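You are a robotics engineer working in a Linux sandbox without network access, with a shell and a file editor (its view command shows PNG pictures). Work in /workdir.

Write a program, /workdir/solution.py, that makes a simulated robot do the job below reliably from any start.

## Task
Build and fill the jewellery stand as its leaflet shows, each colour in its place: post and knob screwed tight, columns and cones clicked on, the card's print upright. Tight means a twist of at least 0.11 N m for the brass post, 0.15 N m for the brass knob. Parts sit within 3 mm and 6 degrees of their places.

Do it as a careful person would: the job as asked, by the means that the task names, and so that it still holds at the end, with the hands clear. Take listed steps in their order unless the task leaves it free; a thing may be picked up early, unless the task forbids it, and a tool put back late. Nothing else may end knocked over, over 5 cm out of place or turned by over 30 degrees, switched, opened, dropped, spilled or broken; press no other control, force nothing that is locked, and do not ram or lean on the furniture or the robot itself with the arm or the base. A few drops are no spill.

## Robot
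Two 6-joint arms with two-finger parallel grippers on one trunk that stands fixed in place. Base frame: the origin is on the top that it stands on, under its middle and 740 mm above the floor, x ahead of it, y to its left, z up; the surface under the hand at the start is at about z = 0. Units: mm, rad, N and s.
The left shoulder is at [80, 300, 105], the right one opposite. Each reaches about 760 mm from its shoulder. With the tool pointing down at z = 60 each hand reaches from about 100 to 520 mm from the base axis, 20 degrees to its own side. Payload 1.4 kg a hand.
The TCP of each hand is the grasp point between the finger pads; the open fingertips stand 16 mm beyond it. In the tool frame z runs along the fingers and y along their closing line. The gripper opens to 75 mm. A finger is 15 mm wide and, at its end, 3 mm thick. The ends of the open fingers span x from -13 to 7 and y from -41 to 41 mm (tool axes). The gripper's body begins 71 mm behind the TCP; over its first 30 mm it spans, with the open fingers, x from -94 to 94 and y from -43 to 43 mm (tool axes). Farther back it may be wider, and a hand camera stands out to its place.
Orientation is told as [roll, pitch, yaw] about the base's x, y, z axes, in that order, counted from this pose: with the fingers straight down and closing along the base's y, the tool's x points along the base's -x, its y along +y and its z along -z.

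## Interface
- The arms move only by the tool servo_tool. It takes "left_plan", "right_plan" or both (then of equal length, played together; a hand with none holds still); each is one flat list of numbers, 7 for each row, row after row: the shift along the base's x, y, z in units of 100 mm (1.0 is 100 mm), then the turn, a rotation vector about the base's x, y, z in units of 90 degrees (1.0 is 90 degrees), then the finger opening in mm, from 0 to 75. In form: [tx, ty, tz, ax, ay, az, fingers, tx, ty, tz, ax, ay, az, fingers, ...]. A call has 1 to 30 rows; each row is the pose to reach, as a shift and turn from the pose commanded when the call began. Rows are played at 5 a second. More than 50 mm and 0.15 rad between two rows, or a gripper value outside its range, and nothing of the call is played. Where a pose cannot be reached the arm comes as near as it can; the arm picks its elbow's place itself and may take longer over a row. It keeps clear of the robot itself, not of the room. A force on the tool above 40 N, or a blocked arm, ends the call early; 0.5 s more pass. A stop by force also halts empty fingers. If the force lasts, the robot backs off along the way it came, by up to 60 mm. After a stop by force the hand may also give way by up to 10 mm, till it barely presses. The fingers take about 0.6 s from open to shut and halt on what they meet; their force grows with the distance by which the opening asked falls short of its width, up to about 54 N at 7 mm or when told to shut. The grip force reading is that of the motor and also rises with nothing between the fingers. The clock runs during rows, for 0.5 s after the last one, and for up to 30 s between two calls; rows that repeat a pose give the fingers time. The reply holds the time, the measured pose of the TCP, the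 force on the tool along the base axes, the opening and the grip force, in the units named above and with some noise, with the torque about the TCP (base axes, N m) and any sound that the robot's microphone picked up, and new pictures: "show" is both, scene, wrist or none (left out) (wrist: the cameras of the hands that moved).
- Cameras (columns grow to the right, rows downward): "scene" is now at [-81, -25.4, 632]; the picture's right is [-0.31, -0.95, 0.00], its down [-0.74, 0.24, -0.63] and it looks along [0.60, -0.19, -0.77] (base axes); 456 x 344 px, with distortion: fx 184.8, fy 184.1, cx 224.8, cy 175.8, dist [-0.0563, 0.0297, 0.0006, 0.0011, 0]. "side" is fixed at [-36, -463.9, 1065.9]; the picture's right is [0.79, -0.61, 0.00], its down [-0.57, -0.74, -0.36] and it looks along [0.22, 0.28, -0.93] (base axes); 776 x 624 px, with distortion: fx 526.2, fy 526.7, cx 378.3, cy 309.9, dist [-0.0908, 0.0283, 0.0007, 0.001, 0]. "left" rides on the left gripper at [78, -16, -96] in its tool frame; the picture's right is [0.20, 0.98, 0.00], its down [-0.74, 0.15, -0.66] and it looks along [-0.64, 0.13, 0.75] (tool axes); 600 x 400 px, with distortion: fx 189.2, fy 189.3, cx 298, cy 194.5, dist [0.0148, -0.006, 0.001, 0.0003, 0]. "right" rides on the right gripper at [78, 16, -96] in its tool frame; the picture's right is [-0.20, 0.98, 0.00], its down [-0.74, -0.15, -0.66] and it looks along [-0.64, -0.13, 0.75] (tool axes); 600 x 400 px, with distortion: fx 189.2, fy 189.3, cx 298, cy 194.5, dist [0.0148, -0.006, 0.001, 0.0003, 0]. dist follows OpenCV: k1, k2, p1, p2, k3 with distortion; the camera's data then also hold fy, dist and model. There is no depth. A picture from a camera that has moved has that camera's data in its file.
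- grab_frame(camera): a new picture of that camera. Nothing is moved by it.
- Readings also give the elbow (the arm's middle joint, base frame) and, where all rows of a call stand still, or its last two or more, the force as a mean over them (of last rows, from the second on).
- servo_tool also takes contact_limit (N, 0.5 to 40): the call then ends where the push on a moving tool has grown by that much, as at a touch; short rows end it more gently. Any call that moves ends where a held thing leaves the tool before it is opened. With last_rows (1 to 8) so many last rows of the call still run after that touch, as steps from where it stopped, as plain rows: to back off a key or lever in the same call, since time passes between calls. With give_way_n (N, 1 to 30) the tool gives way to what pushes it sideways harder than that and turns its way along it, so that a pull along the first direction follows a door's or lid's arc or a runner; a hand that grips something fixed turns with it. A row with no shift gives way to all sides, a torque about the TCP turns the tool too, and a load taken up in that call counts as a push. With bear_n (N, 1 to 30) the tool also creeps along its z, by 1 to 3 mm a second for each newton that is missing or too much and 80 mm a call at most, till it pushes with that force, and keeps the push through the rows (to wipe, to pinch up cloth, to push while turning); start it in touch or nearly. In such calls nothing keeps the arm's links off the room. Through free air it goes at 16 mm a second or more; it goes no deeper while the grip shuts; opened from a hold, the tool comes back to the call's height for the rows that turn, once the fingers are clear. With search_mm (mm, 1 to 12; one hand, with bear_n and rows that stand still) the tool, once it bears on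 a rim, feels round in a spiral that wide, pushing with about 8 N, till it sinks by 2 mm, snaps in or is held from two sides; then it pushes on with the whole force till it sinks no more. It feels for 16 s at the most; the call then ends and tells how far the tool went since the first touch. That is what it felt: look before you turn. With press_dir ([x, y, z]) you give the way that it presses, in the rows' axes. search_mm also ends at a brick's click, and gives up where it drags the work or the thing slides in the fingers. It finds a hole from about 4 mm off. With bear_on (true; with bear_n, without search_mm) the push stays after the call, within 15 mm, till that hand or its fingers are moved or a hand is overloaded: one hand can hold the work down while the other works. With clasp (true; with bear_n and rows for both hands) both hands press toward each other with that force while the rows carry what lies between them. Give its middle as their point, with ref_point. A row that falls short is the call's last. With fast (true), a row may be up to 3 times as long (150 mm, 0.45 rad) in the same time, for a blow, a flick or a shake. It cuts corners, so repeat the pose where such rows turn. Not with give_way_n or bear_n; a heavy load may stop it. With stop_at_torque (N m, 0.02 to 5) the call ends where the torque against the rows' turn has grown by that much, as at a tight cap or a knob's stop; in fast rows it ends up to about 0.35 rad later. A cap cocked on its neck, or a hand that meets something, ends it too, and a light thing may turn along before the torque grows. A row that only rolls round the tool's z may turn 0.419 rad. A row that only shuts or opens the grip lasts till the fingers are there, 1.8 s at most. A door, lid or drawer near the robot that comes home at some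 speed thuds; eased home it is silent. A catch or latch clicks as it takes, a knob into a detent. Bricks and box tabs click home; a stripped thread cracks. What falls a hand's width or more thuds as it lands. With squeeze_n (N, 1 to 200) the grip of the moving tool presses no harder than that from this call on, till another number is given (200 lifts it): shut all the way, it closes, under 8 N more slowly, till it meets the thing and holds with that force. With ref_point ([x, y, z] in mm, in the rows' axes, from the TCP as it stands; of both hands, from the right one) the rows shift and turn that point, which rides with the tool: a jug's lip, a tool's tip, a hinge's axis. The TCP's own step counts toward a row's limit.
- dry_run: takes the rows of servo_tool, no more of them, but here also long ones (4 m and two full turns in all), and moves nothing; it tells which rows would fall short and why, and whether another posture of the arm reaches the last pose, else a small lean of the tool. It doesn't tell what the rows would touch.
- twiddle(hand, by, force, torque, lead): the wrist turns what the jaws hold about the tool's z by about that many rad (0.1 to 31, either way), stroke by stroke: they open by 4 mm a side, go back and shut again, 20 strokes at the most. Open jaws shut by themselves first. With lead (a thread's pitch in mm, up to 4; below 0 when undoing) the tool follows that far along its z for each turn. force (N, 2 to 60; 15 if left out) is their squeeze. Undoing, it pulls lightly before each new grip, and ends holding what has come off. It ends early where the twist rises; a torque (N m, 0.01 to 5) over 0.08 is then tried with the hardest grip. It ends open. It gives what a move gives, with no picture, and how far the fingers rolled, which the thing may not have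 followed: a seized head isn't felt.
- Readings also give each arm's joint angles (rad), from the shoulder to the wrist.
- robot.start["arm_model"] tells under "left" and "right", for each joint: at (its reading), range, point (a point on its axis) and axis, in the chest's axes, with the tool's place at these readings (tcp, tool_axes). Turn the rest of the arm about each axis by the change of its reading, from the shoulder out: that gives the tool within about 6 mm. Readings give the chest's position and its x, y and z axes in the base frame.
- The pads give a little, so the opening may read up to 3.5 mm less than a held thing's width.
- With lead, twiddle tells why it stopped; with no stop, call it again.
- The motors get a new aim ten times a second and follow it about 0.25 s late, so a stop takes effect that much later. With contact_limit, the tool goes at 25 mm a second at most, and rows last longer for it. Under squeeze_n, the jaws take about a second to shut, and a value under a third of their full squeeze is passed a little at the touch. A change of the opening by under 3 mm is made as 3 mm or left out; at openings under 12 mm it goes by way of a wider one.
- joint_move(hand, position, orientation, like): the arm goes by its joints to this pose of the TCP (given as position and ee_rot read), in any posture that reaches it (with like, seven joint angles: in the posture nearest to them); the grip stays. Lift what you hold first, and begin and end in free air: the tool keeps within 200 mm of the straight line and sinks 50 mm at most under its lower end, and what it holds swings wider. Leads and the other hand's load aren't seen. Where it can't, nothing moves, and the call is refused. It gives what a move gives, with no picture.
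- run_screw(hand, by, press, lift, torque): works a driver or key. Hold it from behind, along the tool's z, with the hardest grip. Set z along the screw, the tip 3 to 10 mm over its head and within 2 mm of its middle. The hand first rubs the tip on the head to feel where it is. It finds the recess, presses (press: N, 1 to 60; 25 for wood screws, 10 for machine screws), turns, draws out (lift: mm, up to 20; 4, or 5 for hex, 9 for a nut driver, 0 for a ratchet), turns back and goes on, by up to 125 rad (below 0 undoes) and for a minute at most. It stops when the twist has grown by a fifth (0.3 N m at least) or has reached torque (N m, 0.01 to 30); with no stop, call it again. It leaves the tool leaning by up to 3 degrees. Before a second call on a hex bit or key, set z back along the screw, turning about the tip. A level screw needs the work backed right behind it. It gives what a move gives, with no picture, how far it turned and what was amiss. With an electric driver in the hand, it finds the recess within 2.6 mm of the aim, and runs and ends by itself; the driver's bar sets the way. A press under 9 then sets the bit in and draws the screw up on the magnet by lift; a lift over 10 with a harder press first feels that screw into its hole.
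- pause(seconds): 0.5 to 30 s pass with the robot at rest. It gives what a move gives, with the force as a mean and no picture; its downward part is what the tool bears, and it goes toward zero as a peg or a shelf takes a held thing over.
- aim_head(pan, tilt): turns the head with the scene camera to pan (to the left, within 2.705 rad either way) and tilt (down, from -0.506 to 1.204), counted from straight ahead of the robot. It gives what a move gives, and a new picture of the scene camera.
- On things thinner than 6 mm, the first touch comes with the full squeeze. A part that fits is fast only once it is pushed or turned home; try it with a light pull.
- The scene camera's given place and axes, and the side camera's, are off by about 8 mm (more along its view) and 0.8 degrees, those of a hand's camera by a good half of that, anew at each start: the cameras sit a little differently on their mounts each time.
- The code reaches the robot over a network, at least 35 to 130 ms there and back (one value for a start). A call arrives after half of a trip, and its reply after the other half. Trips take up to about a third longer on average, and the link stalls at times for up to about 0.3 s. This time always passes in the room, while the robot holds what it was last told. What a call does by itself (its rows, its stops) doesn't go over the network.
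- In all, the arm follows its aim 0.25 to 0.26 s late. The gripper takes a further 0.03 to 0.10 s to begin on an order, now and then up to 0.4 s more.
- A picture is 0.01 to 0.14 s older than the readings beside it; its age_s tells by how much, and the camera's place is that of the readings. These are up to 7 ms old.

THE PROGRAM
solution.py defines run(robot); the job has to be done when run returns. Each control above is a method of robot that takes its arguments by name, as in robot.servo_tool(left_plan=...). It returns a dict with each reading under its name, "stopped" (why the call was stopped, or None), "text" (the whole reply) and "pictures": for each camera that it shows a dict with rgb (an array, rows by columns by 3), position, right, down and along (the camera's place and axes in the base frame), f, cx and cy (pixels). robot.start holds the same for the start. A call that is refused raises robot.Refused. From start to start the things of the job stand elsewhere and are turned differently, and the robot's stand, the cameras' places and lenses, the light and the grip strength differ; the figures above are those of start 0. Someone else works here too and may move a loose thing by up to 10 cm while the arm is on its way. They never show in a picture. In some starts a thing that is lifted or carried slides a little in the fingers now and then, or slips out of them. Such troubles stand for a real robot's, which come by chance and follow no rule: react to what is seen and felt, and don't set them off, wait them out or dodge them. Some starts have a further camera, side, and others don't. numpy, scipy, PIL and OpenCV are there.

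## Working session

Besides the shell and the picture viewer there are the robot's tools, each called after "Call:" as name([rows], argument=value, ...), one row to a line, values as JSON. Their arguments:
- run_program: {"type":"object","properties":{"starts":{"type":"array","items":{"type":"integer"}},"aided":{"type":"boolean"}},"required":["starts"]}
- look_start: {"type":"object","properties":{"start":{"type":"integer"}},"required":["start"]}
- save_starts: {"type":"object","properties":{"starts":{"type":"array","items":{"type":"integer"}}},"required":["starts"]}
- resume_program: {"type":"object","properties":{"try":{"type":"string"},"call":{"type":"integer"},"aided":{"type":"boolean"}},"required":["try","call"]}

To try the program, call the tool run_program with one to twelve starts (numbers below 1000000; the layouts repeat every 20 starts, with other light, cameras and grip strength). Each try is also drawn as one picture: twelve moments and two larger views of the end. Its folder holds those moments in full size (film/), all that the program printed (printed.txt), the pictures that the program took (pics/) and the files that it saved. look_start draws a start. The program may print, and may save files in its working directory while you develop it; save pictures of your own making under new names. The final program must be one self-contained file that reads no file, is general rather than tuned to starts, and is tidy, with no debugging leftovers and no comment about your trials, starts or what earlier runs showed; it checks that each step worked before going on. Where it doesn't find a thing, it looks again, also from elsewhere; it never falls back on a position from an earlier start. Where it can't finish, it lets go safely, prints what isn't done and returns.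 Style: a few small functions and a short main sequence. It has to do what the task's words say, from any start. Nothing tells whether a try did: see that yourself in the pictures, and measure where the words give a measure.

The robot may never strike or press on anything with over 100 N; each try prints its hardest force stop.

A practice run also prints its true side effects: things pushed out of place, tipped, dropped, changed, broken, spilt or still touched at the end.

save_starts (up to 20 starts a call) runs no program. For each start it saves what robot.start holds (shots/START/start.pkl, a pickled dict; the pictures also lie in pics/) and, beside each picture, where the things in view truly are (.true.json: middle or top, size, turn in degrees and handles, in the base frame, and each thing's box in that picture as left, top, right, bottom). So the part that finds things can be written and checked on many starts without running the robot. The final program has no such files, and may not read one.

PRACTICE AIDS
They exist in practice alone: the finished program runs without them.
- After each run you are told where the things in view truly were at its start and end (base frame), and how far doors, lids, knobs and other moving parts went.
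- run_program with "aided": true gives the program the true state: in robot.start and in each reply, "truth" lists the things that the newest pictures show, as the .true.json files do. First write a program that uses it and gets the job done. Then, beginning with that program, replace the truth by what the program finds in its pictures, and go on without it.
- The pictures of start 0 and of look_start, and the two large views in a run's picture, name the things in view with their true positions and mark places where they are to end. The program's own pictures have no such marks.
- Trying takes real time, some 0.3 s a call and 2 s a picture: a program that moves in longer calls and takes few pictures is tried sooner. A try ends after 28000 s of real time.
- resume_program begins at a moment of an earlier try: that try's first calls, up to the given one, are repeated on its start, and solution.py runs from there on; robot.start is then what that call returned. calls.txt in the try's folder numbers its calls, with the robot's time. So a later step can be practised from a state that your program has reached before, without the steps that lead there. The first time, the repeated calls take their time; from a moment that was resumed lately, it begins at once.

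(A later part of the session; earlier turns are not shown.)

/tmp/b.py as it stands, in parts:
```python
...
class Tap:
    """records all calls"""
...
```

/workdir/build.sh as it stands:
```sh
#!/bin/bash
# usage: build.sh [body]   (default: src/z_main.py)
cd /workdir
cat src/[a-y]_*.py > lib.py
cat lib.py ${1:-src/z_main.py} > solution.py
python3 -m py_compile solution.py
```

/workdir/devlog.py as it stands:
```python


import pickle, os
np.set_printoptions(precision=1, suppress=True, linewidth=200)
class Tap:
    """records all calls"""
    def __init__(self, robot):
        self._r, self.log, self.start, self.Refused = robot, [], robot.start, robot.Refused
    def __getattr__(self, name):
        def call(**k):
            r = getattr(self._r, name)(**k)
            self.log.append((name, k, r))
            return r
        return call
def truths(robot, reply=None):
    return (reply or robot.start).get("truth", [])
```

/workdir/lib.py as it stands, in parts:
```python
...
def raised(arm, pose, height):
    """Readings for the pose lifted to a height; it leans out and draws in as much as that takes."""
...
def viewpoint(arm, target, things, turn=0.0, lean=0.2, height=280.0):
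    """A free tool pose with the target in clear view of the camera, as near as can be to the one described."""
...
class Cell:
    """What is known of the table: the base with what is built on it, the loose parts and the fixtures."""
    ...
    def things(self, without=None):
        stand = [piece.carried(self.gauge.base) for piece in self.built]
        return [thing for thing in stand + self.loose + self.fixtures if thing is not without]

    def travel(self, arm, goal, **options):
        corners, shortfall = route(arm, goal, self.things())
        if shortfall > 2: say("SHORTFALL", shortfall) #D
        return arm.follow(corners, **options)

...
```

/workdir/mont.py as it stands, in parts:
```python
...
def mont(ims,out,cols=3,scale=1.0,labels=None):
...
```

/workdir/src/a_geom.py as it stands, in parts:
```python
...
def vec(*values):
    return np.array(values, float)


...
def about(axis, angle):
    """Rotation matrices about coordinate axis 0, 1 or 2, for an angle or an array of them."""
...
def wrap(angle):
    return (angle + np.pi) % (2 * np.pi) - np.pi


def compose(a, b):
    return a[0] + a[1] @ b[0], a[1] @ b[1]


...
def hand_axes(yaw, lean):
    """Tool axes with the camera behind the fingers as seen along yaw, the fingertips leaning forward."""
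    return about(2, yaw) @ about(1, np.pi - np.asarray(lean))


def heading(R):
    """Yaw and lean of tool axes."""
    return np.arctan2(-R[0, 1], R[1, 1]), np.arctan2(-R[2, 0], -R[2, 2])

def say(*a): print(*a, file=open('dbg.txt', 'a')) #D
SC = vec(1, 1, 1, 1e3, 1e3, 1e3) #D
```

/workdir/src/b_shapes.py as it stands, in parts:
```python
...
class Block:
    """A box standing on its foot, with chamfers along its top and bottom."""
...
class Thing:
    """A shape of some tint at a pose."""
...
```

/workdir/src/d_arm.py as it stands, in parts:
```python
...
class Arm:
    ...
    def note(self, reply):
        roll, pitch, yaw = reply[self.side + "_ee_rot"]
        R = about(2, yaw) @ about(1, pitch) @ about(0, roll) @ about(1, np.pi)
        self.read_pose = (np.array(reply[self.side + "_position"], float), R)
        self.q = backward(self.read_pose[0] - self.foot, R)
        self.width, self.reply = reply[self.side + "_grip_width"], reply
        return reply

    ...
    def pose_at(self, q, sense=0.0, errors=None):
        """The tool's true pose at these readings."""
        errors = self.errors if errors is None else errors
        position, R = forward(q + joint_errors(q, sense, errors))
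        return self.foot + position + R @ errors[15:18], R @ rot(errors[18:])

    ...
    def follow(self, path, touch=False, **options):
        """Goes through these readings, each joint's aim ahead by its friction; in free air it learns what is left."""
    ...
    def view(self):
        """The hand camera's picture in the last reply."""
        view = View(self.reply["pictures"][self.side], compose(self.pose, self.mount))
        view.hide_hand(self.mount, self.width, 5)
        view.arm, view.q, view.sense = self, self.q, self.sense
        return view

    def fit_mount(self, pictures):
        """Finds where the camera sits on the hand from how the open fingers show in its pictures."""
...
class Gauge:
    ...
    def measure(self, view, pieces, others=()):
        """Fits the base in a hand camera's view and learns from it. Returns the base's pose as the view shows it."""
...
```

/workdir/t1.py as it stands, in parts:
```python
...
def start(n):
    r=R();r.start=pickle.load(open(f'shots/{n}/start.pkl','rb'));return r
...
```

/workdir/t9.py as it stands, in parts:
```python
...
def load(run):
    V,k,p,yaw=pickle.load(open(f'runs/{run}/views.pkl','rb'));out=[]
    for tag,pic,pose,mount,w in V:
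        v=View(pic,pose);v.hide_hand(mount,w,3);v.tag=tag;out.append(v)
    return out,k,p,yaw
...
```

View /workdir/start0/pics/000_side.png

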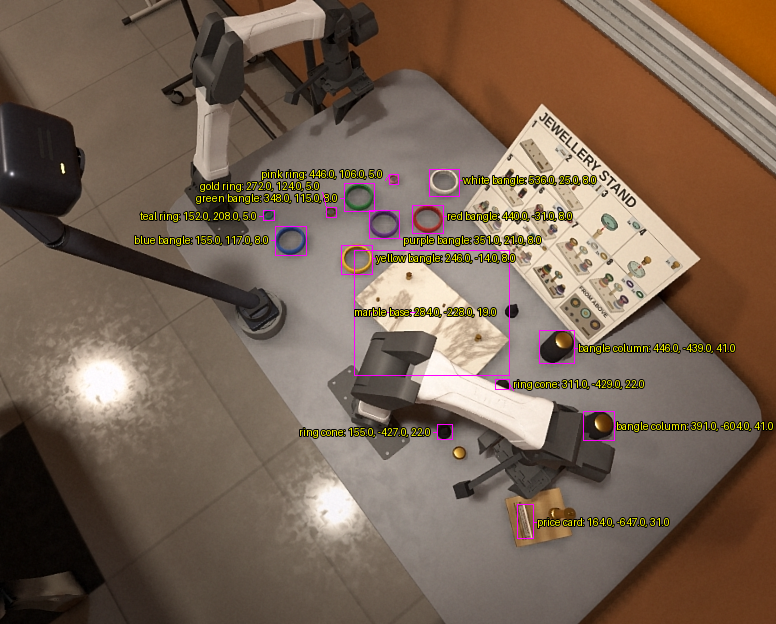

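```bash
cd /workdir; cat calls.py lp.py mont.py t1.py; ls runs; ls v | head -50; ls runs/011*/ | head -40; cat shots/0/pics/000_scene.true.json | head -c 2500
```

```text
import pickle,sys,glob
L=pickle.load(open(glob.glob(f'runs/{sys.argv[1]}*/log.pkl')[0],'rb'))
a,b=int(sys.argv[2]),int(sys.argv[3])
for i,(n,k,r) in list(enumerate(L,1))[a-1:b]:
    s='left' if 'left_plan' in k or k.get('hand')=='left' else 'right'
    if s+'_position' not in r: print(i,n);continue
    p=k.get(s+'_plan',[]);o={x:y for x,y in k.items() if 'plan' not in x}
    print(i,n[:5],s[0],len(p)//7,[round(x*100) for x in p[-7:-4]],o,'t',r['time'],r[s+'_position'],'F',r[s+'_force'],'w',r[s+'_grip_width'],r['stopped'] or '',[l[-110:] for l in r['text'].split('\n') if not l.startswith(('left_','right_','chest','head','time')) and 'allow a turn' not in l] or '')
# python3 lp.py RUN cols scale x0 y0 x1 y1 call...   (pictures from log.pkl by call number)
import pickle,sys,glob,cv2
from mont import mont
L=pickle.load(open(glob.glob(f'runs/{sys.argv[1]}*/log.pkl')[0],'rb'));cols=int(sys.argv[2]);sc=float(sys.argv[3]);x0,y0,x1,y1=map(int,sys.argv[4:8])
mont([list(L[int(i)-1][2]['pictures'].values())[0]['rgb'][y0:y1,x0:x1,::-1] for i in sys.argv[8:]],'v/m.png',cols,sc,sys.argv[8:])
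import sys,cv2,numpy as np
def mont(ims,out,cols=3,scale=1.0,labels=None):
    ims=[cv2.resize(i,None,fx=scale,fy=scale,interpolation=cv2.INTER_CUBIC if scale>1 else cv2.INTER_AREA) for i in ims]
    h=max(i.shape[0] for i in ims);w=max(i.shape[1] for i in ims)
    rows=(len(ims)+cols-1)//cols
    g=np.zeros((rows*h,cols*w,3),np.uint8)
    for k,i in enumerate(ims):
        i=i.copy()
        if labels: cv2.putText(i,str(labels[k]),(3,14),0,0.5,(0,255,255),1)
        g[k//cols*h:k//cols*h+i.shape[0],k%cols*w:k%cols*w+i.shape[1]]=i
    cv2.imwrite(out,g)
if __name__=='__main__':
    d,cols,scale=sys.argv[1],int(sys.argv[2]),float(sys.argv[3])
    import glob
    fs=[glob.glob(f'runs/{d}*/pics/{n}*.png')[0] for n in sys.argv[4:]]
    mont([cv2.imread(f) for f in fs],'v/m.png',cols,scale,sys.argv[4:])
from lib import *
import pickle,json,time
from mont import mont
np.set_printoptions(precision=2,suppress=True,linewidth=200)
def draw(view,things,z=2,im=None,col=(0,0,255)):
    if im is None: im=cv2.resize(view.picture['rgb'][:,:,::-1],None,fx=z,fy=z,interpolation=cv2.INTER_CUBIC)
    for t in things:
        for a in view.project(t.outline(view.pose[0],2)[0]):
            if abs(a).max()<2000: cv2.circle(im,tuple(np.round((a+.5)*z-.5).astype(int)),0 if z<4 else 1,col,-1)
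    return im
def truth(n):
    T={}
    for c in('scene','side','left','right'):
        try:
            for t in json.load(open(f'shots/{n}/pics/000_{c}.true.json'))['things']: T[(t['name'],tuple(t['centre']))]=t
        except FileNotFoundError: pass
    return list(T.values())
class R: pass
def start(n):
    r=R();r.start=pickle.load(open(f'shots/{n}/start.pkl','rb'));return r
if __name__=='__main__':
  for n in range(0,20,4):
    r=start(n)
    for h in('left','right'):
        a=Arm(r,h);print(n,h,a.q-np.array(r.start[h+'_joint angles'])[[0,1,3,4,5,6]],difference(a.pose,a.read_pose),a.mount[0],rotvec(a.mount[1])*1000)
002_start10
003_start3
004_start1
004_start3
004_start7
005_start1
005_start10
006_start1
006_start10
007_start1
008_start1
009_start2
009_start7
010_start0
010_start1
010_start2
010_start3
010_start4
010_start5
011_start10
011_start11
011_start12
011_start13
011_start4
011_start6
011_start7
011_start9
a.png
leaf_all.png
leaf_med.png
m.png
scenes0.png
scenes1.png
sides0.png
runs/011_start10/:
calls.txt
dbg.txt
film
film.png
log.pkl
pics
printed.txt
solution.py

runs/011_start11/:
calls.txt
dbg.txt
film
film.png
log.pkl
pics
printed.txt
solution.py

runs/011_start12/:
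calls.txt
dbg.txt
film
film.png
log.pkl
pics
printed.txt
solution.py

runs/011_start13/:
calls.txt
dbg.txt
film
film.png
log.pkl
pics
printed.txt
solution.py

{"time_s": 0.0, "things": [{"name": "marble base", "centre": [284.0, -228.0, 19.0], "size": [300.0, 170.0, 38.0], "yaw": -83.0, "tilt": 0, "foot_top_z": [0.0, 38.0], "box": [202, 167, 286, 226]}, {"name": "red bangle", "centre": [440.0, -31.0, 8.0], "size": [70.0, 70.0, 16.0], "yaw": -179.0, "tilt": 0, "foot_top_z": [0.0, 16.0], "box": [180, 170, 196, 183]}, {"name": "yellow bangle", "centre": [246.0, -14.0, 8.0], "size": [70.0, 70.0, 16.0], "yaw": 174.0, "tilt": 0, "foot_top_z": [0.0, 16.0], "box": [184, 207, 204, 225]}, {"name": "green bangle", "centre": [348.0, 115.0, 8.0], "size": [70.0, 70.0, 16.0], "yaw": -167.0, "tilt": 0, "foot_top_z": [0.0, 16.0], "box": [147, 195, 165, 211]}, {"name": "blue bangle", "centre": [155.0, 117.0, 8.0], "size": [70.0, 70.0, 16.0], "yaw": 171.0, "tilt": 0, "foot_top_z": [0.0, 16.0], "box": [150, 240, 172, 262]}, {"name": "white bangle", "centre": [536.0, 25.0, 8.0], "size": [70.0, 70.0, 16.0], "yaw": 177.0, "tilt": 0, "foot_top_z": [0.0, 16.0], "box": [165, 158, 180, 171]}, {"name": "purple bangle", "centre": [351.0, 21.0, 8.0], "size": [70.0, 70.0, 16.0], "yaw": 177.0, "tilt": 0, "foot_top_z": [0.0, 16.0], "box": [171, 188, 189, 204]}, {"name": "gold ring", "centre": [272.0, 124.0, 5.0], "size": [24.0, 23.0, 10.0], "yaw": 162.0, "tilt": 0, "foot_top_z": [0.0, 10.0], "box": [153, 217, 160, 224]}, {"name": "pink ring", "centre": [446.0, 106.0, 5.0], "size": [24.0, 23.0, 10.0], "yaw": 150.0, "tilt": 0, "foot_top_z": [0.0, 10.0], "box": [154, 181, 159, 187]}, {"name": "teal ring", "centre": [152.0, 208.0, 5.0], "size": [24.0, 23.0, 10.0], "yaw": -168.0, "tilt": 0, "foot_top_z": [0.0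, 10.0], "box": [129, 256, 138, 265]}, {"name": "trinket dish", "centre": [305.0, -525.0, 8.0], "size": [72.0, 72.0, 16.0], "yaw": -170.0, "tilt": 0, "foot_top_z": [0.0, 17.0], "box": [295, 165, 313, 179]}, {"name": "price card", "centre": [164.0, -647.0, 31.0], "size": [60.0, 3.0, 45.0], "yaw": -117.0, "tilt": 0, "foot_top_z": [8.0, 53.0], "box": [347, 184, 361, 190]}, {"name": "bangle column", "centre": [446.0, -439.0, 41.0], "size": [50.0, 50.0, 82.0], "yaw": -54.0, "tilt": 0, "foot_top_z": [0.0, 82.0], "box": [266, 141, 280, 160]}, {"name": "bangle column", "centre": [391.0, -604.0, 41.0], "size": [50.0, 50.0, 82.0], "yaw": -88.0, "tilt": 0, "foot_top_z": [0.0, 82.0], "box": [302, 141, 318, 160]}, {"name": "ring cone", "centre": [155.0, -427.0, 22.0], "size": [28.0, 27.0, 44.0], "yaw": -103.0, "tilt": 0, "foot_top_z": [0.0, 44.0]}, {"name": "
```

```bash
cd /workdir; cat > x5.py <<'EOF'
def park(c,a):
    yaw={'left':.3,'right':-1.0}[a.side]
    c.travel(a,(a.foot+about(2,yaw)@vec(260,0,215),hand_axes(yaw,.5)))
def calib(c,a,target,angles):
    shots=[]
    for angle in angles:
        c.travel(a,viewpoint(a,target,c.things(),*angle),show='wrist');shots.append((a.reply,a.aim,a.bias))
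    fs=a.fit_mount([r['pictures'][a.side] for r,*_ in shots]);say('mount',a.side,[round(f.share,2) for f in fs],a.mount[0])
    views=[]
    for r,a.aim,a.bias in shots:
        a.note(r);views.append(a.view());p=c.gauge.measure(views[-1],c.built);f=c.gauge.last
        say('  cal',p is not None,f.matched.sum(),f.open.sum(),f.change*SC)
    for v in views: v.pose=compose(a.pose_at(v.q,v.sense),a.mount)
    say('errors',a.errors[:6]*1e3,a.errors[15:18]);return views
def run(robot):
    robot=Tap(robot);c=Cell(robot);b=c.gauge.base[0];V=[]
    try:
        c.fixtures.append(Thing('unknown',Block(640,1160,0,90),None,(360,-200,0)))
        for a in(c.right,c.left): a.follow([raised(a,a.pose,200)])
        park(c,c.left);a=c.right
        V+=calib(c,a,b,[(0,.3,300),(-.9,.15,250),(-1.4,.35,230),(0,0,240),(1.4,.35,230),(.8,.15,250)])
        for p in((480,-480),(300,-620),(190,-420)):
            c.travel(a,viewpoint(a,vec(*p,0),c.things(),0,.15,320),show='wrist');V.append(a.view())
        park(c,a);a=c.left
        V+=calib(c,a,b+[0,50,0],[(0,.55,300),(-.6,.5,260),(0,.8,230),(.6,.5,260),(.9,.7,240),(-.9,.7,240)])
        for p in((470,90),(330,130),(180,40)):
            c.travel(a,viewpoint(a,vec(*p,0),c.things(),0,.15,300),show='wrist');V.append(a.view())
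        park(c,a);c.fixtures.pop()
        H=[robot.aim_head(pan=p,tilt=t)['pictures']['scene'] for p,t in((-1.0,1.0),(.3,1.1))]
        pickle.dump(dict(base=c.gauge.base,leaflet=[t.pose for t in c.fixtures if t.name=='leaflet'],head=H,views=[(v.picture,v.pose,v.free>0,v.arm.side) for v in V],
          arms={a.side:(a.errors,a.mount,a.q) for a in(c.left,c.right)}),open('survey.pkl','wb'));say('time',a.reply['time'])
    except Exception:
        import traceback;say(traceback.format_exc()[-700:])
EOF
cat devlog.py x5.py > /tmp/b.py; ./build.sh /tmp/b.py; python3 - <<'EOF'
# offline check that all viewpoints exist
import sys;sys.argv=['x']
from t1 import *
for n in range(20):
    c=Cell(start(n));b=c.gauge.base[0];c.fixtures.append(Thing('unknown',Block(640,1160,0,90),None,(360,-200,0)));o=[]
    for a,t,A in((c.right,b,[(0,.3,300),(-.9,.15,250),(-1.4,.35,230),(0,0,240),(1.4,.35,230),(.8,.15,250)]),(c.left,b+[0,50,0],[(0,.55,300),(-.6,.5,260),(0,.8,230),(.6,.5,260),(.9,.7,240),(-.9,.7,240)])):
        for x in A:
            try: p=viewpoint(a,t,c.things(),*x);o.append('%.1f/%.2f/%d'%(wrap(heading(p[1])[0]-np.arctan2(*(t-a.foot)[1::-1])),heading(p[1])[1],p[0][2]))
            except Trouble: o.append('X')
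    if n%5==0 or 'X' in o: print(n,*o)
EOF
```

```text
0 0.0/0.30/205 -0.9/0.15/166 -1.4/0.35/141 0.0/0.00/143 1.1/0.35/166 0.8/0.15/166 0.0/0.55/258 -0.6/0.50/212 0.0/0.80/218 0.3/0.50/212 0.9/0.70/166 -0.6/0.70/216
5 0.0/0.30/205 -0.9/0.15/165 -1.1/0.35/165 0.0/0.00/143 1.1/0.35/165 0.8/0.15/165 0.0/0.55/259 -0.3/0.50/213 0.0/0.80/219 0.6/0.50/213 0.6/0.57/176 -0.6/0.70/217
10 0.0/0.30/205 -0.9/0.15/166 -1.1/0.35/166 0.0/0.00/143 1.1/0.35/166 0.8/0.15/166 0.0/0.55/258 -0.6/0.50/212 0.0/0.80/218 0.3/0.50/212 0.6/0.57/175 -0.6/0.70/216
15 0.0/0.30/205 -0.9/0.15/166 -1.4/0.35/140 0.0/0.00/143 1.1/0.35/165 0.8/0.15/166 0.0/0.55/258 -0.6/0.50/212 0.0/0.80/218 0.3/0.50/212 0.9/0.57/175 -0.6/0.70/216
```

Call:
run_program(starts=[0,1,2,3,4,5,6,7,8,9,10,11], aided=true)

```text
start 0: the program ran to its end; ended at 59 s after 25 calls; force stops 0; side effects: none; picture: runs/012_start0/film.png
truly, at the start (base frame, mm): marble base middle [284.0, -228.0, 19.0], turned -83.0 degrees; red bangle middle [440.0, -31.0, 8.0], turned -179.0 degrees; yellow bangle middle [246.0, -14.0, 8.0], turned 174.0 degrees; green bangle middle [348.0, 115.0, 8.0], turned -167.0 degrees; blue bangle middle [155.0, 117.0, 8.0], turned 171.0 degrees; white bangle middle [536.0, 25.0, 8.0], turned 177.0 degrees; purple bangle middle [351.0, 21.0, 8.0], turned 177.0 degrees; gold ring middle [272.0, 124.0, 5.0], turned 162.0 degrees; pink ring middle [446.0, 106.0, 5.0], turned 150.0 degrees; teal ring middle [152.0, 208.0, 5.0], turned -168.0 degrees; trinket dish middle [305.0, -525.0, 8.0], turned -170.0 degrees; price card middle [164.0, -647.0, 31.0], turned -117.0 degrees; bangle column middle [446.0, -439.0, 41.0], turned -54.0 degrees; bangle column middle [391.0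, -604.0, 41.0], turned -88.0 degrees; ring cone middle [155.0, -427.0, 22.0], turned -103.0 degrees; ring cone middle [311.0, -429.0, 22.0], turned -114.0 degrees
truly, at the end (base frame, mm): marble base middle [284.0, -228.0, 19.0], turned -83.0 degrees; red bangle middle [440.0, -31.0, 8.0], turned -179.0 degrees; yellow bangle middle [246.0, -14.0, 8.0], turned 174.0 degrees; green bangle middle [348.0, 115.0, 8.0], turned -167.0 degrees; blue bangle middle [155.0, 117.0, 8.0], turned 171.0 degrees; white bangle middle [536.0, 25.0, 8.0], turned 177.0 degrees; purple bangle middle [351.0, 21.0, 8.0], turned 177.0 degrees; gold ring middle [272.0, 124.0, 5.0], turned 162.0 degrees; pink ring middle [446.0, 106.0, 5.0], turned 150.0 degrees; teal ring middle [152.0, 208.0, 5.0], turned -168.0 degrees; trinket dish middle [305.0, -525.0, 8.0], turned -170.0 degrees; price card middle [164.0, -647.0, 31.0], turned -117.0 degrees; bangle column middle [446.0, -439.0, 41.0], turned -54.0 degrees; bangle column middle [391.0, -604.0, 41.0], turned -88.0 degrees; ring cone middle [155.0, -427.0, 22.0], turned -103.0 degrees; ring cone middle [311.0, -429.0, 22.0], turned -114.0 degrees

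start 1: the program ran to its end; ended at 58 s after 25 calls; force stops 0; side effects: none; picture: runs/012_start1/film.png
truly, at the start (base frame, mm): marble base middle [306.0, -234.0, 19.0], turned -99.0 degrees; red bangle middle [435.0, 6.0, 8.0], turned 177.0 degrees; yellow bangle middle [249.0, 8.0, 8.0], turned -176.0 degrees; green bangle middle [351.0, 113.0, 8.0], turned -170.0 degrees; blue bangle middle [251.0, 119.0, 8.0], turned 172.0 degrees; white bangle middle [454.0, 155.0, 8.0], turned -179.0 degrees; purple bangle middle [345.0, 7.0, 8.0], turned -179.0 degrees; gold ring middle [270.0, 233.0, 5.0], turned 166.0 degrees; pink ring middle [491.0, 81.0, 5.0], turned -177.0 degrees; teal ring middle [127.0, 72.0, 5.0], turned -167.0 degrees; trinket dish middle [352.0, -512.0, 8.0], turned -158.0 degrees; price card middle [364.0, -662.0, 31.0], turned -85.0 degrees; bangle column middle [447.0, -445.0, 41.0], turned -105.0 degrees; bangle column middle [473.0, -536.0, 41.0], turned -85.0 degrees; ring cone middle [166.0, -424.0, 22.0], turned -104.0 degrees; ring cone middle [297.0, -431.0, 22.0], turned -101.0 degrees
truly, at the end (base frame, mm): marble base middle [306.0, -234.0, 19.0], turned -99.0 degrees; red bangle middle [435.0, 6.0, 8.0], turned 177.0 degrees; yellow bangle middle [249.0, 8.0, 8.0], turned -176.0 degrees; green bangle middle [351.0, 113.0, 8.0], turned -170.0 degrees; blue bangle middle [251.0, 119.0, 8.0], turned 172.0 degrees; white bangle middle [454.0, 155.0, 8.0], turned -179.0 degrees; purple bangle middle [345.0, 7.0, 8.0], turned -179.0 degrees; gold ring middle [270.0, 233.0, 5.0], turned 166.0 degrees; pink ring middle [491.0, 81.0, 5.0], turned -177.0 degrees; teal ring middle [127.0, 72.0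, 5.0], turned -167.0 degrees; trinket dish middle [352.0, -512.0, 8.0], turned -158.0 degrees; price card middle [364.0, -662.0, 31.0], turned -85.0 degrees; bangle column middle [447.0, -445.0, 41.0], turned -105.0 degrees; bangle column middle [473.0, -536.0, 41.0], turned -85.0 degrees; ring cone middle [166.0, -424.0, 22.0], turned -104.0 degrees; ring cone middle [297.0, -431.0, 22.0], turned -101.0 degrees

start 2: the program ran to its end; ended at 56 s after 25 calls; force stops 0; side effects: none; picture: runs/012_start2/film.png
truly, at the start (base frame, mm): marble base middle [328.0, -236.0, 19.0], turned -73.0 degrees; red bangle middle [496.0, 6.0, 8.0], turned 174.0 degrees; yellow bangle middle [207.0, 5.0, 8.0], turned -163.0 degrees; green bangle middle [359.0, 114.0, 8.0], turned -180.0 degrees; blue bangle middle [212.0, 112.0, 8.0], turned 175.0 degrees; white bangle middle [463.0, 116.0, 8.0], turned -159.0 degrees; purple bangle middle [318.0, 5.0, 8.0], turned -166.0 degrees; gold ring middle [297.0, 196.0, 5.0], turned -169.0 degrees; pink ring middle [390.0, 234.0, 5.0], turned -171.0 degrees; teal ring middle [210.0, 230.0, 5.0], turned 180.0 degrees; trinket dish middle [349.0, -510.0, 8.0], turned -162.0 degrees; price card middle [182.0, -661.0, 31.0], turned -53.0 degrees; bangle column middle [438.0, -447.0, 41.0], turned -86.0 degrees; bangle column middle [446.0, -546.0, 41.0], turned -116.0 degrees; ring cone middle [218.0, -448.0, 22.0], turned -101.0 degrees; ring cone middle [305.0, -435.0, 22.0], turned -90.0 degrees
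truly, at the end (base frame, mm): marble base middle [328.0, -236.0, 19.0], turned -73.0 degrees; red bangle middle [496.0, 6.0, 8.0], turned 174.0 degrees; yellow bangle middle [207.0, 5.0, 8.0], turned -163.0 degrees; green bangle middle [359.0, 114.0, 8.0], turned -180.0 degrees; blue bangle middle [212.0, 112.0, 8.0], turned 175.0 degrees; white bangle middle [463.0, 116.0, 8.0], turned -159.0 degrees; purple bangle middle [318.0, 5.0, 8.0], turned -166.0 degrees; gold ring middle [297.0, 196.0, 5.0], turned -169.0 degrees; pink ring middle [390.0, 234.0, 5.0], turned -171.0 degrees; teal ring middle [210.0, 230.0, 5.0], turned 180.0 degrees; trinket dish middle [349.0, -510.0, 8.0], turned -162.0 degrees; price card middle [182.0, -661.0, 31.0], turned -53.0 degrees; bangle column middle [438.0, -447.0, 41.0], turned -86.0 degrees; bangle column middle [446.0, -546.0, 41.0], turned -116.0 degrees; ring cone middle [218.0, -448.0, 22.0], turned -101.0 degrees; ring cone middle [305.0, -435.0, 22.0], turned -90.0 degrees

start 3: the program ran to its end; ended at 58 s after 25 calls; force stops 0; side effects: none; picture: runs/012_start3/film.png
truly, at the start (base frame, mm): marble base middle [329.0, -227.0, 19.0], turned -88.0 degrees; red bangle middle [444.0, 10.0, 8.0], turned 178.0 degrees; yellow bangle middle [166.0, -68.0, 8.0], turned 145.0 degrees; green bangle middle [356.0, 108.0, 8.0], turned -172.0 degrees; blue bangle middle [130.0, 104.0, 8.0], turned 153.0 degrees; white bangle middle [561.0, 68.0, 8.0], turned -172.0 degrees; purple bangle middle [325.0, 5.0, 8.0], turned 150.0 degrees; gold ring middle [315.0, 181.0, 5.0], turned -161.0 degrees; pink ring middle [353.0, 226.0, 5.0], turned -177.0 degrees; teal ring middle [232.0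, 75.0, 5.0], turned 175.0 degrees; trinket dish middle [363.0, -514.0, 8.0], turned -180.0 degrees; price card middle [342.0, -629.0, 31.0], turned -107.0 degrees; bangle column middle [456.0, -467.0, 41.0], turned -92.0 degrees; bangle column middle [534.0, -518.0, 41.0], turned -55.0 degrees; ring cone middle [202.0, -375.0, 22.0], turned -76.0 degrees; ring cone middle [321.0, -412.0, 22.0], turned -93.0 degrees
truly, at the end (base frame, mm): marble base middle [329.0, -227.0, 19.0], turned -88.0 degrees; red bangle middle [444.0, 10.0, 8.0], turned 178.0 degrees; yellow bangle middle [166.0, -68.0, 8.0], turned 145.0 degrees; green bangle middle [356.0, 108.0, 8.0], turned -172.0 degrees; blue bangle middle [130.0, 104.0, 8.0], turned 153.0 degrees; white bangle middle [561.0, 68.0, 8.0], turned -172.0 degrees; purple bangle middle [325.0, 5.0, 8.0], turned 150.0 degrees; gold ring middle [315.0, 181.0, 5.0], turned -161.0 degrees; pink ring middle [353.0, 226.0, 5.0], turned -177.0 degrees; teal ring middle [232.0, 75.0, 5.0], turned 175.0 degrees; trinket dish middle [363.0, -514.0, 8.0], turned -180.0 degrees; price card middle [342.0, -629.0, 31.0], turned -107.0 degrees; bangle column middle [456.0, -467.0, 41.0], turned -92.0 degrees; bangle column middle [534.0, -518.0, 41.0], turned -55.0 degrees; ring cone middle [202.0, -375.0, 22.0], turned -76.0 degrees; ring cone middle [321.0, -412.0, 22.0], turned -93.0 degrees

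start 4: the program ran to its end; ended at 56 s after 25 calls; force stops 0; side effects: none; picture: runs/012_start4/film.png
truly, at the start (base frame, mm): marble base middle [330.0, -241.0, 19.0], turned -80.0 degrees; red bangle middle [486.0, 3.0, 8.0], turned -159.0 degrees; yellow bangle middle [179.0, -26.0, 8.0], turned 177.0 degrees; green bangle middle [350.0, 104.0, 8.0], turned -176.0 degrees; blue bangle middle [252.0, 96.0, 8.0], turned 179.0 degrees; white bangle middle [459.0, 130.0, 8.0], turned 163.0 degrees; purple bangle middle [356.0, -15.0, 8.0], turned 174.0 degrees; gold ring middle [388.0, 233.0, 5.0], turned 164.0 degrees; pink ring middle [328.0, 220.0, 5.0], turned -176.0 degrees; teal ring middle [169.0, 173.0, 5.0], turned -145.0 degrees; trinket dish middle [315.0, -521.0, 8.0], turned 159.0 degrees; price card middle [281.0, -639.0, 31.0], turned -110.0 degrees; bangle column middle [450.0, -445.0, 41.0], turned -90.0 degrees; bangle column middle [431.0, -581.0, 41.0], turned -67.0 degrees; ring cone middle [134.0, -326.0, 22.0], turned -74.0 degrees; ring cone middle [282.0, -435.0, 22.0], turned -91.0 degrees
truly, at the end (base frame, mm): marble base middle [330.0, -241.0, 19.0], turned -80.0 degrees; red bangle middle [486.0, 3.0, 8.0], turned -159.0 degrees; yellow bangle middle [179.0, -26.0, 8.0], turned 177.0 degrees; green bangle middle [350.0, 104.0, 8.0], turned -176.0 degrees; blue bangle middle [252.0, 96.0, 8.0], turned 179.0 degrees; white bangle middle [459.0, 130.0, 8.0], turned 163.0 degrees; purple bangle middle [356.0, -15.0, 8.0], turned 174.0 degrees; gold ring middle [388.0, 233.0, 5.0], turned 164.0 degrees; pink ring middle [328.0, 220.0, 5.0], turned -176.0 degrees; teal ring middle [169.0,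 173.0, 5.0], turned -145.0 degrees; trinket dish middle [315.0, -521.0, 8.0], turned 159.0 degrees; price card middle [281.0, -639.0, 31.0], turned -110.0 degrees; bangle column middle [450.0, -445.0, 41.0], turned -90.0 degrees; bangle column middle [431.0, -581.0, 41.0], turned -67.0 degrees; ring cone middle [134.0, -326.0, 22.0], turned -74.0 degrees; ring cone middle [282.0, -435.0, 22.0], turned -91.0 degrees

start 5: the program ran to its end; ended at 58 s after 25 calls; force stops 0; side effects: none; picture: runs/012_start5/film.png
truly, at the start (base frame, mm): marble base middle [311.0, -228.0, 19.0], turned -74.0 degrees; red bangle middle [464.0, 9.0, 8.0], turned -178.0 degrees; yellow bangle middle [106.0, -114.0, 8.0], turned 160.0 degrees; green bangle middle [347.0, 111.0, 8.0], turned 175.0 degrees; blue bangle middle [221.0, 7.0, 8.0], turned -145.0 degrees; white bangle middle [466.0, 122.0, 8.0], turned 174.0 degrees; purple bangle middle [346.0, 6.0, 8.0], turned -165.0 degrees; gold ring middle [283.0, 198.0, 5.0], turned 154.0 degrees; pink ring middle [244.0, 138.0, 5.0], turned -151.0 degrees; teal ring middle [179.0, 117.0, 5.0], turned 175.0 degrees; trinket dish middle [355.0, -535.0, 8.0], turned 141.0 degrees; price card middle [262.0, -669.0, 31.0], turned -96.0 degrees; bangle column middle [477.0, -446.0, 41.0], turned -114.0 degrees; bangle column middle [513.0, -529.0, 41.0], turned -69.0 degrees; ring cone middle [191.0, -436.0, 22.0], turned -60.0 degrees; ring cone middle [274.0, -440.0, 22.0], turned -87.0 degrees
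truly, at the end (base frame, mm): marble base middle [311.0, -228.0, 19.0], turned -74.0 degrees; red bangle middle [464.0, 9.0, 8.0], turned -178.0 degrees; yellow bangle middle [106.0, -114.0, 8.0], turned 160.0 degrees; green bangle middle [347.0, 111.0, 8.0], turned 175.0 degrees; blue bangle middle [221.0, 7.0, 8.0], turned -145.0 degrees; white bangle middle [466.0, 122.0, 8.0], turned 174.0 degrees; purple bangle middle [346.0, 6.0, 8.0], turned -165.0 degrees; gold ring middle [283.0, 198.0, 5.0], turned 154.0 degrees; pink ring middle [244.0, 138.0, 5.0], turned -151.0 degrees; teal ring middle [179.0, 117.0, 5.0], turned 175.0 degrees; trinket dish middle [355.0, -535.0, 8.0], turned 141.0 degrees; price card middle [262.0, -669.0, 31.0], turned -96.0 degrees; bangle column middle [477.0, -446.0, 41.0], turned -114.0 degrees; bangle column middle [513.0, -529.0, 41.0], turned -69.0 degrees; ring cone middle [191.0, -436.0, 22.0], turned -60.0 degrees; ring cone middle [274.0, -440.0, 22.0], turned -87.0 degrees

start 6: the program ran to its end; ended at 56 s after 25 calls; force stops 0; side effects: none; picture: runs/012_start6/film.png
truly, at the start (base frame, mm): marble base middle [297.0, -234.0, 19.0], turned -82.0 degrees; red bangle middle [439.0, -10.0, 8.0], turned 176.0 degrees; yellow bangle middle [117.0, -110.0, 8.0], turned -178.0 degrees; green bangle middle [225.0, -13.0, 8.0], turned -180.0 degrees; blue bangle middle [236.0, 102.0, 8.0], turned 175.0 degrees; white bangle middle [418.0, 102.0, 8.0], turned -148.0 degrees; purple bangle middle [319.0, -13.0, 8.0], turned 174.0 degrees; gold ring middle [322.0, 137.0, 5.0], turned -171.0 degrees; pink ring middle [447.0, 222.0, 5.0], turned 172.0 degrees; teal ring middle [149.0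, 172.0, 5.0], turned 165.0 degrees; trinket dish middle [402.0, -510.0, 8.0], turned -173.0 degrees; bangle column middle [453.0, -336.0, 41.0], turned -68.0 degrees; bangle column middle [506.0, -543.0, 41.0], turned -108.0 degrees; ring cone middle [265.0, -482.0, 22.0], turned -110.0 degrees; ring cone middle [318.0, -435.0, 22.0], turned -64.0 degrees; ring cone middle [461.0, -424.0, 22.0], turned -105.0 degrees
truly, at the end (base frame, mm): marble base middle [297.0, -234.0, 19.0], turned -82.0 degrees; red bangle middle [439.0, -10.0, 8.0], turned 176.0 degrees; yellow bangle middle [117.0, -110.0, 8.0], turned -178.0 degrees; green bangle middle [225.0, -13.0, 8.0], turned -180.0 degrees; blue bangle middle [236.0, 102.0, 8.0], turned 175.0 degrees; white bangle middle [418.0, 102.0, 8.0], turned -148.0 degrees; purple bangle middle [319.0, -13.0, 8.0], turned 174.0 degrees; gold ring middle [322.0, 137.0, 5.0], turned -171.0 degrees; pink ring middle [447.0, 222.0, 5.0], turned 172.0 degrees; teal ring middle [149.0, 172.0, 5.0], turned 165.0 degrees; trinket dish middle [402.0, -510.0, 8.0], turned -173.0 degrees; price card middle [289.0, -632.0, 31.0], turned -98.0 degrees; bangle column middle [453.0, -336.0, 41.0], turned -68.0 degrees; bangle column middle [506.0, -543.0, 41.0], turned -108.0 degrees; ring cone middle [265.0, -482.0, 22.0], turned -110.0 degrees; ring cone middle [318.0, -435.0, 22.0], turned -64.0 degrees

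start 7: the program ran to its end; ended at 58 s after 25 calls; force stops 0; side effects: none; picture: runs/012_start7/film.png
truly, at the start (base frame, mm): marble base middle [317.0, -242.0, 19.0], turned -92.0 degrees; red bangle middle [446.0, -14.0, 8.0], turned 178.0 degrees; yellow bangle middle [118.0, -36.0, 8.0], turned 175.0 degrees; green bangle middle [352.0, 95.0, 8.0], turned 177.0 degrees; blue bangle middle [179.0, 84.0, 8.0], turned -169.0 degrees; white bangle middle [448.0, 121.0, 8.0], turned 171.0 degrees; purple bangle middle [311.0, -27.0, 8.0], turned 174.0 degrees; gold ring middle [298.0, 172.0, 5.0], turned 174.0 degrees; pink ring middle [397.0, 232.0, 5.0], turned 152.0 degrees; teal ring middle [140.0, 184.0, 5.0], turned -149.0 degrees; trinket dish middle [346.0, -504.0, 8.0], turned -178.0 degrees; price card middle [355.0, -627.0, 31.0], turned -117.0 degrees; bangle column middle [445.0, -444.0, 41.0], turned -77.0 degrees; bangle column middle [572.0, -454.0, 41.0], turned -101.0 degrees; ring cone middle [221.0, -446.0, 22.0], turned -53.0 degrees; ring cone middle [195.0, -349.0, 22.0], turned -98.0 degrees
truly, at the end (base frame, mm): marble base middle [317.0, -242.0, 19.0], turned -92.0 degrees; red bangle middle [446.0, -14.0, 8.0], turned 178.0 degrees; yellow bangle middle [118.0, -36.0, 8.0], turned 175.0 degrees; green bangle middle [352.0, 95.0, 8.0], turned 177.0 degrees; blue bangle middle [179.0, 84.0, 8.0], turned -169.0 degrees; white bangle middle [448.0, 121.0, 8.0], turned 171.0 degrees; purple bangle middle [311.0, -27.0, 8.0], turned 174.0 degrees; gold ring middle [298.0, 172.0, 5.0], turned 174.0 degrees; pink ring middle [397.0, 232.0, 5.0], turned 152.0 degrees; teal ring middle [140.0,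 184.0, 5.0], turned -149.0 degrees; trinket dish middle [346.0, -504.0, 8.0], turned -178.0 degrees; price card middle [355.0, -627.0, 31.0], turned -117.0 degrees; bangle column middle [445.0, -444.0, 41.0], turned -77.0 degrees; bangle column middle [572.0, -454.0, 41.0], turned -101.0 degrees; ring cone middle [221.0, -446.0, 22.0], turned -53.0 degrees; ring cone middle [195.0, -349.0, 22.0], turned -98.0 degrees

start 8: the program ran to its end; ended at 57 s after 25 calls; force stops 0; side effects: none; picture: runs/012_start8/film.png
truly, at the start (base frame, mm): marble base middle [301.0, -236.0, 19.0], turned -85.0 degrees; red bangle middle [460.0, -107.0, 8.0], turned -178.0 degrees; yellow bangle middle [175.0, 10.0, 8.0], turned 171.0 degrees; green bangle middle [351.0, 122.0, 8.0], turned -168.0 degrees; blue bangle middle [231.0, 104.0, 8.0], turned 177.0 degrees; white bangle middle [512.0, 29.0, 8.0], turned 174.0 degrees; purple bangle middle [312.0, 6.0, 8.0], turned 173.0 degrees; gold ring middle [432.0, 131.0, 5.0], turned -141.0 degrees; pink ring middle [344.0, 237.0, 5.0], turned -161.0 degrees; teal ring middle [227.0, 220.0, 5.0], turned -167.0 degrees; trinket dish middle [364.0, -531.0, 8.0], turned 173.0 degrees; price card middle [298.0, -638.0, 31.0], turned -105.0 degrees; bangle column middle [451.0, -464.0, 41.0], turned -79.0 degrees; bangle column middle [458.0, -576.0, 41.0], turned -81.0 degrees; ring cone middle [279.0, -486.0, 22.0], turned -118.0 degrees; ring cone middle [226.0, -472.0, 22.0], turned -101.0 degrees
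truly, at the end (base frame, mm): marble base middle [301.0, -236.0, 19.0], turned -85.0 degrees; red bangle middle [460.0, -107.0, 8.0], turned -178.0 degrees; yellow bangle middle [175.0, 10.0, 8.0], turned 171.0 degrees; green bangle middle [351.0, 122.0, 8.0], turned -168.0 degrees; blue bangle middle [231.0, 104.0, 8.0], turned 177.0 degrees; white bangle middle [512.0, 29.0, 8.0], turned 174.0 degrees; purple bangle middle [312.0, 6.0, 8.0], turned 173.0 degrees; gold ring middle [432.0, 131.0, 5.0], turned -141.0 degrees; pink ring middle [344.0, 237.0, 5.0], turned -161.0 degrees; teal ring middle [227.0, 220.0, 5.0], turned -167.0 degrees; trinket dish middle [364.0, -531.0, 8.0], turned 173.0 degrees; price card middle [298.0, -638.0, 31.0], turned -105.0 degrees; bangle column middle [451.0, -464.0, 41.0], turned -79.0 degrees; bangle column middle [458.0, -576.0, 41.0], turned -81.0 degrees; ring cone middle [279.0, -486.0, 22.0], turned -118.0 degrees; ring cone middle [226.0, -472.0, 22.0], turned -101.0 degrees

start 9: the program ran to its end; ended at 60 s after 25 calls; force stops 0; side effects: none; picture: runs/012_start9/film.png
truly, at the start (base frame, mm): marble base middle [299.0, -235.0, 19.0], turned -82.0 degrees; red bangle middle [445.0, -1.0, 8.0], turned -171.0 degrees; yellow bangle middle [230.0, 4.0, 8.0], turned -174.0 degrees; green bangle middle [351.0, 97.0, 8.0], turned 177.0 degrees; blue bangle middle [254.0, 124.0, 8.0], turned -174.0 degrees; white bangle middle [543.0, 86.0, 8.0], turned -167.0 degrees; purple bangle middle [346.0, -11.0, 8.0], turned 173.0 degrees; gold ring middle [425.0, 196.0, 5.0], turned 176.0 degrees; pink ring middle [331.0, 224.0, 5.0], turned 160.0 degrees; teal ring middle [129.0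, 104.0, 5.0], turned 160.0 degrees; trinket dish middle [247.0, -544.0, 8.0], turned 159.0 degrees; price card middle [289.0, -665.0, 31.0], turned -121.0 degrees; bangle column middle [440.0, -453.0, 41.0], turned -103.0 degrees; bangle column middle [498.0, -527.0, 41.0], turned -94.0 degrees; ring cone middle [124.0, -391.0, 22.0], turned -101.0 degrees; ring cone middle [256.0, -450.0, 22.0], turned -76.0 degrees
truly, at the end (base frame, mm): marble base middle [299.0, -235.0, 19.0], turned -82.0 degrees; red bangle middle [445.0, -1.0, 8.0], turned -171.0 degrees; yellow bangle middle [230.0, 4.0, 8.0], turned -174.0 degrees; green bangle middle [351.0, 97.0, 8.0], turned 177.0 degrees; blue bangle middle [254.0, 124.0, 8.0], turned -174.0 degrees; white bangle middle [543.0, 86.0, 8.0], turned -167.0 degrees; purple bangle middle [346.0, -11.0, 8.0], turned 173.0 degrees; gold ring middle [425.0, 196.0, 5.0], turned 176.0 degrees; pink ring middle [331.0, 224.0, 5.0], turned 160.0 degrees; teal ring middle [129.0, 104.0, 5.0], turned 160.0 degrees; trinket dish middle [247.0, -544.0, 8.0], turned 159.0 degrees; price card middle [289.0, -665.0, 31.0], turned -121.0 degrees; bangle column middle [440.0, -453.0, 41.0], turned -103.0 degrees; bangle column middle [498.0, -527.0, 41.0], turned -94.0 degrees; ring cone middle [124.0, -391.0, 22.0], turned -101.0 degrees; ring cone middle [256.0, -450.0, 22.0], turned -76.0 degrees

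start 10: the program ran to its end; ended at 58 s after 25 calls; force stops 0; side effects: none; picture: runs/012_start10/film.png
truly, at the start (base frame, mm): marble base middle [296.0, -236.0, 19.0], turned -86.0 degrees; red bangle middle [450.0, -35.0, 8.0], turned -176.0 degrees; yellow bangle middle [129.0, -128.0, 8.0], turned -171.0 degrees; green bangle middle [339.0, 106.0, 8.0], turned -171.0 degrees; blue bangle middle [180.0, 87.0, 8.0], turned 157.0 degrees; white bangle middle [505.0, 83.0, 8.0], turned 178.0 degrees; purple bangle middle [287.0, -26.0, 8.0], turned -173.0 degrees; gold ring middle [388.0, 232.0, 5.0], turned 176.0 degrees; pink ring middle [422.0, 92.0, 5.0], turned 157.0 degrees; teal ring middle [182.0, 193.0, 5.0], turned -169.0 degrees; trinket dish middle [215.0, -522.0, 8.0], turned -175.0 degrees; price card middle [208.0, -640.0, 31.0], turned -80.0 degrees; bangle column middle [439.0, -426.0, 41.0], turned -88.0 degrees; bangle column middle [491.0, -517.0, 41.0], turned -80.0 degrees; ring cone middle [116.0, -368.0, 22.0], turned -126.0 degrees; ring cone middle [291.0, -456.0, 22.0], turned -81.0 degrees
truly, at the end (base frame, mm): marble base middle [296.0, -236.0, 19.0], turned -86.0 degrees; red bangle middle [450.0, -35.0, 8.0], turned -176.0 degrees; yellow bangle middle [129.0, -128.0, 8.0], turned -171.0 degrees; green bangle middle [339.0, 106.0, 8.0], turned -171.0 degrees; blue bangle middle [180.0, 87.0, 8.0], turned 157.0 degrees; white bangle middle [505.0, 83.0, 8.0], turned 178.0 degrees; purple bangle middle [287.0, -26.0, 8.0], turned -173.0 degrees; gold ring middle [388.0, 232.0, 5.0], turned 176.0 degrees; pink ring middle [422.0, 92.0, 5.0], turned 157.0 degrees; teal ring middle [182.0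, 193.0, 5.0], turned -169.0 degrees; trinket dish middle [215.0, -522.0, 8.0], turned -175.0 degrees; price card middle [208.0, -640.0, 31.0], turned -80.0 degrees; bangle column middle [439.0, -426.0, 41.0], turned -88.0 degrees; bangle column middle [491.0, -517.0, 41.0], turned -80.0 degrees; ring cone middle [116.0, -368.0, 22.0], turned -126.0 degrees; ring cone middle [291.0, -456.0, 22.0], turned -81.0 degrees

start 11: the program ran to its end; ended at 55 s after 25 calls; force stops 0; side effects: none; picture: runs/012_start11/film.png
truly, at the start (base frame, mm): marble base middle [333.0, -231.0, 19.0], turned -92.0 degrees; red bangle middle [450.0, -4.0, 8.0], turned 176.0 degrees; yellow bangle middle [143.0, 7.0, 8.0], turned -173.0 degrees; green bangle middle [346.0, 111.0, 8.0], turned 168.0 degrees; blue bangle middle [206.0, 122.0, 8.0], turned -178.0 degrees; white bangle middle [454.0, 138.0, 8.0], turned 169.0 degrees; purple bangle middle [342.0, -19.0, 8.0], turned 168.0 degrees; gold ring middle [421.0, 209.0, 5.0], turned 161.0 degrees; pink ring middle [349.0, 191.0, 5.0], turned 158.0 degrees; teal ring middle [184.0, 225.0, 5.0], turned -150.0 degrees; trinket dish middle [328.0, -524.0, 8.0], turned -163.0 degrees; price card middle [266.0, -663.0, 31.0], turned -104.0 degrees; bangle column middle [446.0, -440.0, 41.0], turned -84.0 degrees; bangle column middle [458.0, -543.0, 41.0], turned -109.0 degrees; ring cone middle [169.0, -301.0, 22.0], turned -76.0 degrees; ring cone middle [322.0, -419.0, 22.0], turned -87.0 degrees
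truly, at the end (base frame, mm): marble base middle [333.0, -231.0, 19.0], turned -92.0 degrees; red bangle middle [450.0, -4.0, 8.0], turned 176.0 degrees; yellow bangle middle [143.0, 7.0, 8.0], turned -173.0 degrees; green bangle middle [346.0, 111.0, 8.0], turned 168.0 degrees; blue bangle middle [206.0, 122.0, 8.0], turned -178.0 degrees; white bangle middle [454.0, 138.0, 8.0], turned 169.0 degrees; purple bangle middle [342.0, -19.0, 8.0], turned 168.0 degrees; gold ring middle [421.0, 209.0, 5.0], turned 161.0 degrees; pink ring middle [349.0, 191.0, 5.0], turned 158.0 degrees; teal ring middle [184.0, 225.0, 5.0], turned -150.0 degrees; trinket dish middle [328.0, -524.0, 8.0], turned -163.0 degrees; price card middle [266.0, -663.0, 31.0], turned -104.0 degrees; bangle column middle [446.0, -440.0, 41.0], turned -84.0 degrees; bangle column middle [458.0, -543.0, 41.0], turned -109.0 degrees; ring cone middle [169.0, -301.0, 22.0], turned -76.0 degrees; ring cone middle [322.0, -419.0, 22.0], turned -87.0 degrees
```

```bash
cd /workdir; cat runs/012_start0/dbg.txt; grep -c "cal True" runs/012*/dbg.txt | tr '\n' ' '; grep -h "False\|SHORT\|Error" runs/012*/dbg.txt; python3 - <<'EOF'
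import pickle,glob
from mont import mont
S=pickle.load(open('runs/012_start0/survey.pkl','rb'))
mont([S['views'][i][0]['rgb'][:,:,::-1] for i in (0,6,7,8,9,11,15,16,17)],'v/m.png',3,0.9)
EOF
```

```text
mount right [np.float64(0.96), np.float64(0.95), np.float64(0.95), np.float64(0.97), np.float64(0.94), np.float64(0.96)] [  82.8   19.7 -104.2]
  cal True 567 659 [-17.2  -4.   -3.5  -1.6  28.1  -0.5]
  cal True 520 546 [-1.4  0.2  0.  -4.  -1.7 -0.6]
  cal True 453 508 [-1.  -0.9  0.1  3.8 -0.8 -2.8]
  cal True 500 571 [-0.3 -0.  -0.1  4.5  3.6 -2.4]
  cal True 485 549 [-0.  -0.8 -0.4 -3.1 -3.2 -2.9]
  cal True 415 463 [ 0.5  0.7 -0.2  4.6 -2.3  1.4]
errors [ -1.2  -2.7  -2.6 -19.8   0.5  -7.8] [0.5 0.7 0.4]
SHORTFALL 16.477172510118876
SHORTFALL 3.061286833156359
mount left [np.float64(0.92), np.float64(0.9), np.float64(0.91), np.float64(0.92), np.float64(0.99), np.float64(0.94)] [ 81.9 -14.8 -91. ]
  cal True 513 649 [  0.   25.3 -22.6  41.1  51.6  30.5]
  cal True 534 646 [-8.2 -1.  -1.4 10.8 11.8 -5.8]
  cal True 468 634 [ -2.3  -4.6 -11.4  19.1   1.6 -10.6]
  cal True 470 648 [  1.1  -1.1   7.  -14.9  -3.9   9.7]
  cal True 514 633 [  0.7  -3.2   4.3 -13.8  10.3   0.2]
  cal True 484 635 [-3.1 -0.5 -2.7  2.4  9.1 -1.7]
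errors [-19.6  11.9 -14.9 -59.   -0.7  37.9] [ 0.5  0.3 -2.5]
time 55.9
runs/012_start0/dbg.txt:12 runs/012_start1/dbg.txt:8 runs/012_start10/dbg.txt:11 runs/012_start11/dbg.txt:11 runs/012_start2/dbg.txt:12 runs/012_start3/dbg.txt:11 runs/012_start4/dbg.txt:10 runs/012_start5/dbg.txt:12 runs/012_start6/dbg.txt:12 runs/012_start7/dbg.txt:9 runs/012_start8/dbg.txt:12 runs/012_start9/dbg.txt:11 SHORTFALL 16.477172510118876
SHORTFALL 3.061286833156359
  cal False 414 628 [-8.5 10.2  9.8  5.6 10.6  5.7]
  cal False 263 626 [ -1.4  -3.  -10.2  26.8   2.9 -16.9]
  cal False 565 643 [ -1.3  11.4  17.2 -12.8  -6.4   4.6]
  cal False 564 639 [ -0.6   9.6  19.  -19.2  -7.2   8.3]
  cal False 468 622 [-6.  10.1 -0.2  0.9 -1.2  0.1]
  cal False 267 629 [  0.2  -5.9   6.9  17.1 -28.  -21.2]
  cal False 258 627 [ 3.5 -3.1 -8.7 21.3  0.7 -7.7]
  cal False 278 501 [ 10.7 -28.7  24.8 -43.4 -12.6  18.4]
  cal False 397 635 [ -2.4 -10.5  -3.7  11.   -6.2  -7.2]
SHORTFALL 3.294149343871865
SHORTFALL 5.4557549231689535
  cal False 352 585 [-7.7  1.4 13.3  2.8 -3.3 -2.9]
  cal False 215 626 [  1.8  -2.9   0.4  18.9 -19.4 -17.6]
  cal False 487 635 [ 1.1 10.6 14.8 -9.7  3.8  5.7]
SHORTFALL 10.85171277866013
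  cal False 535 629 [ -7.2   2.9   7.  -24.9  -2.2  -6.1]
```

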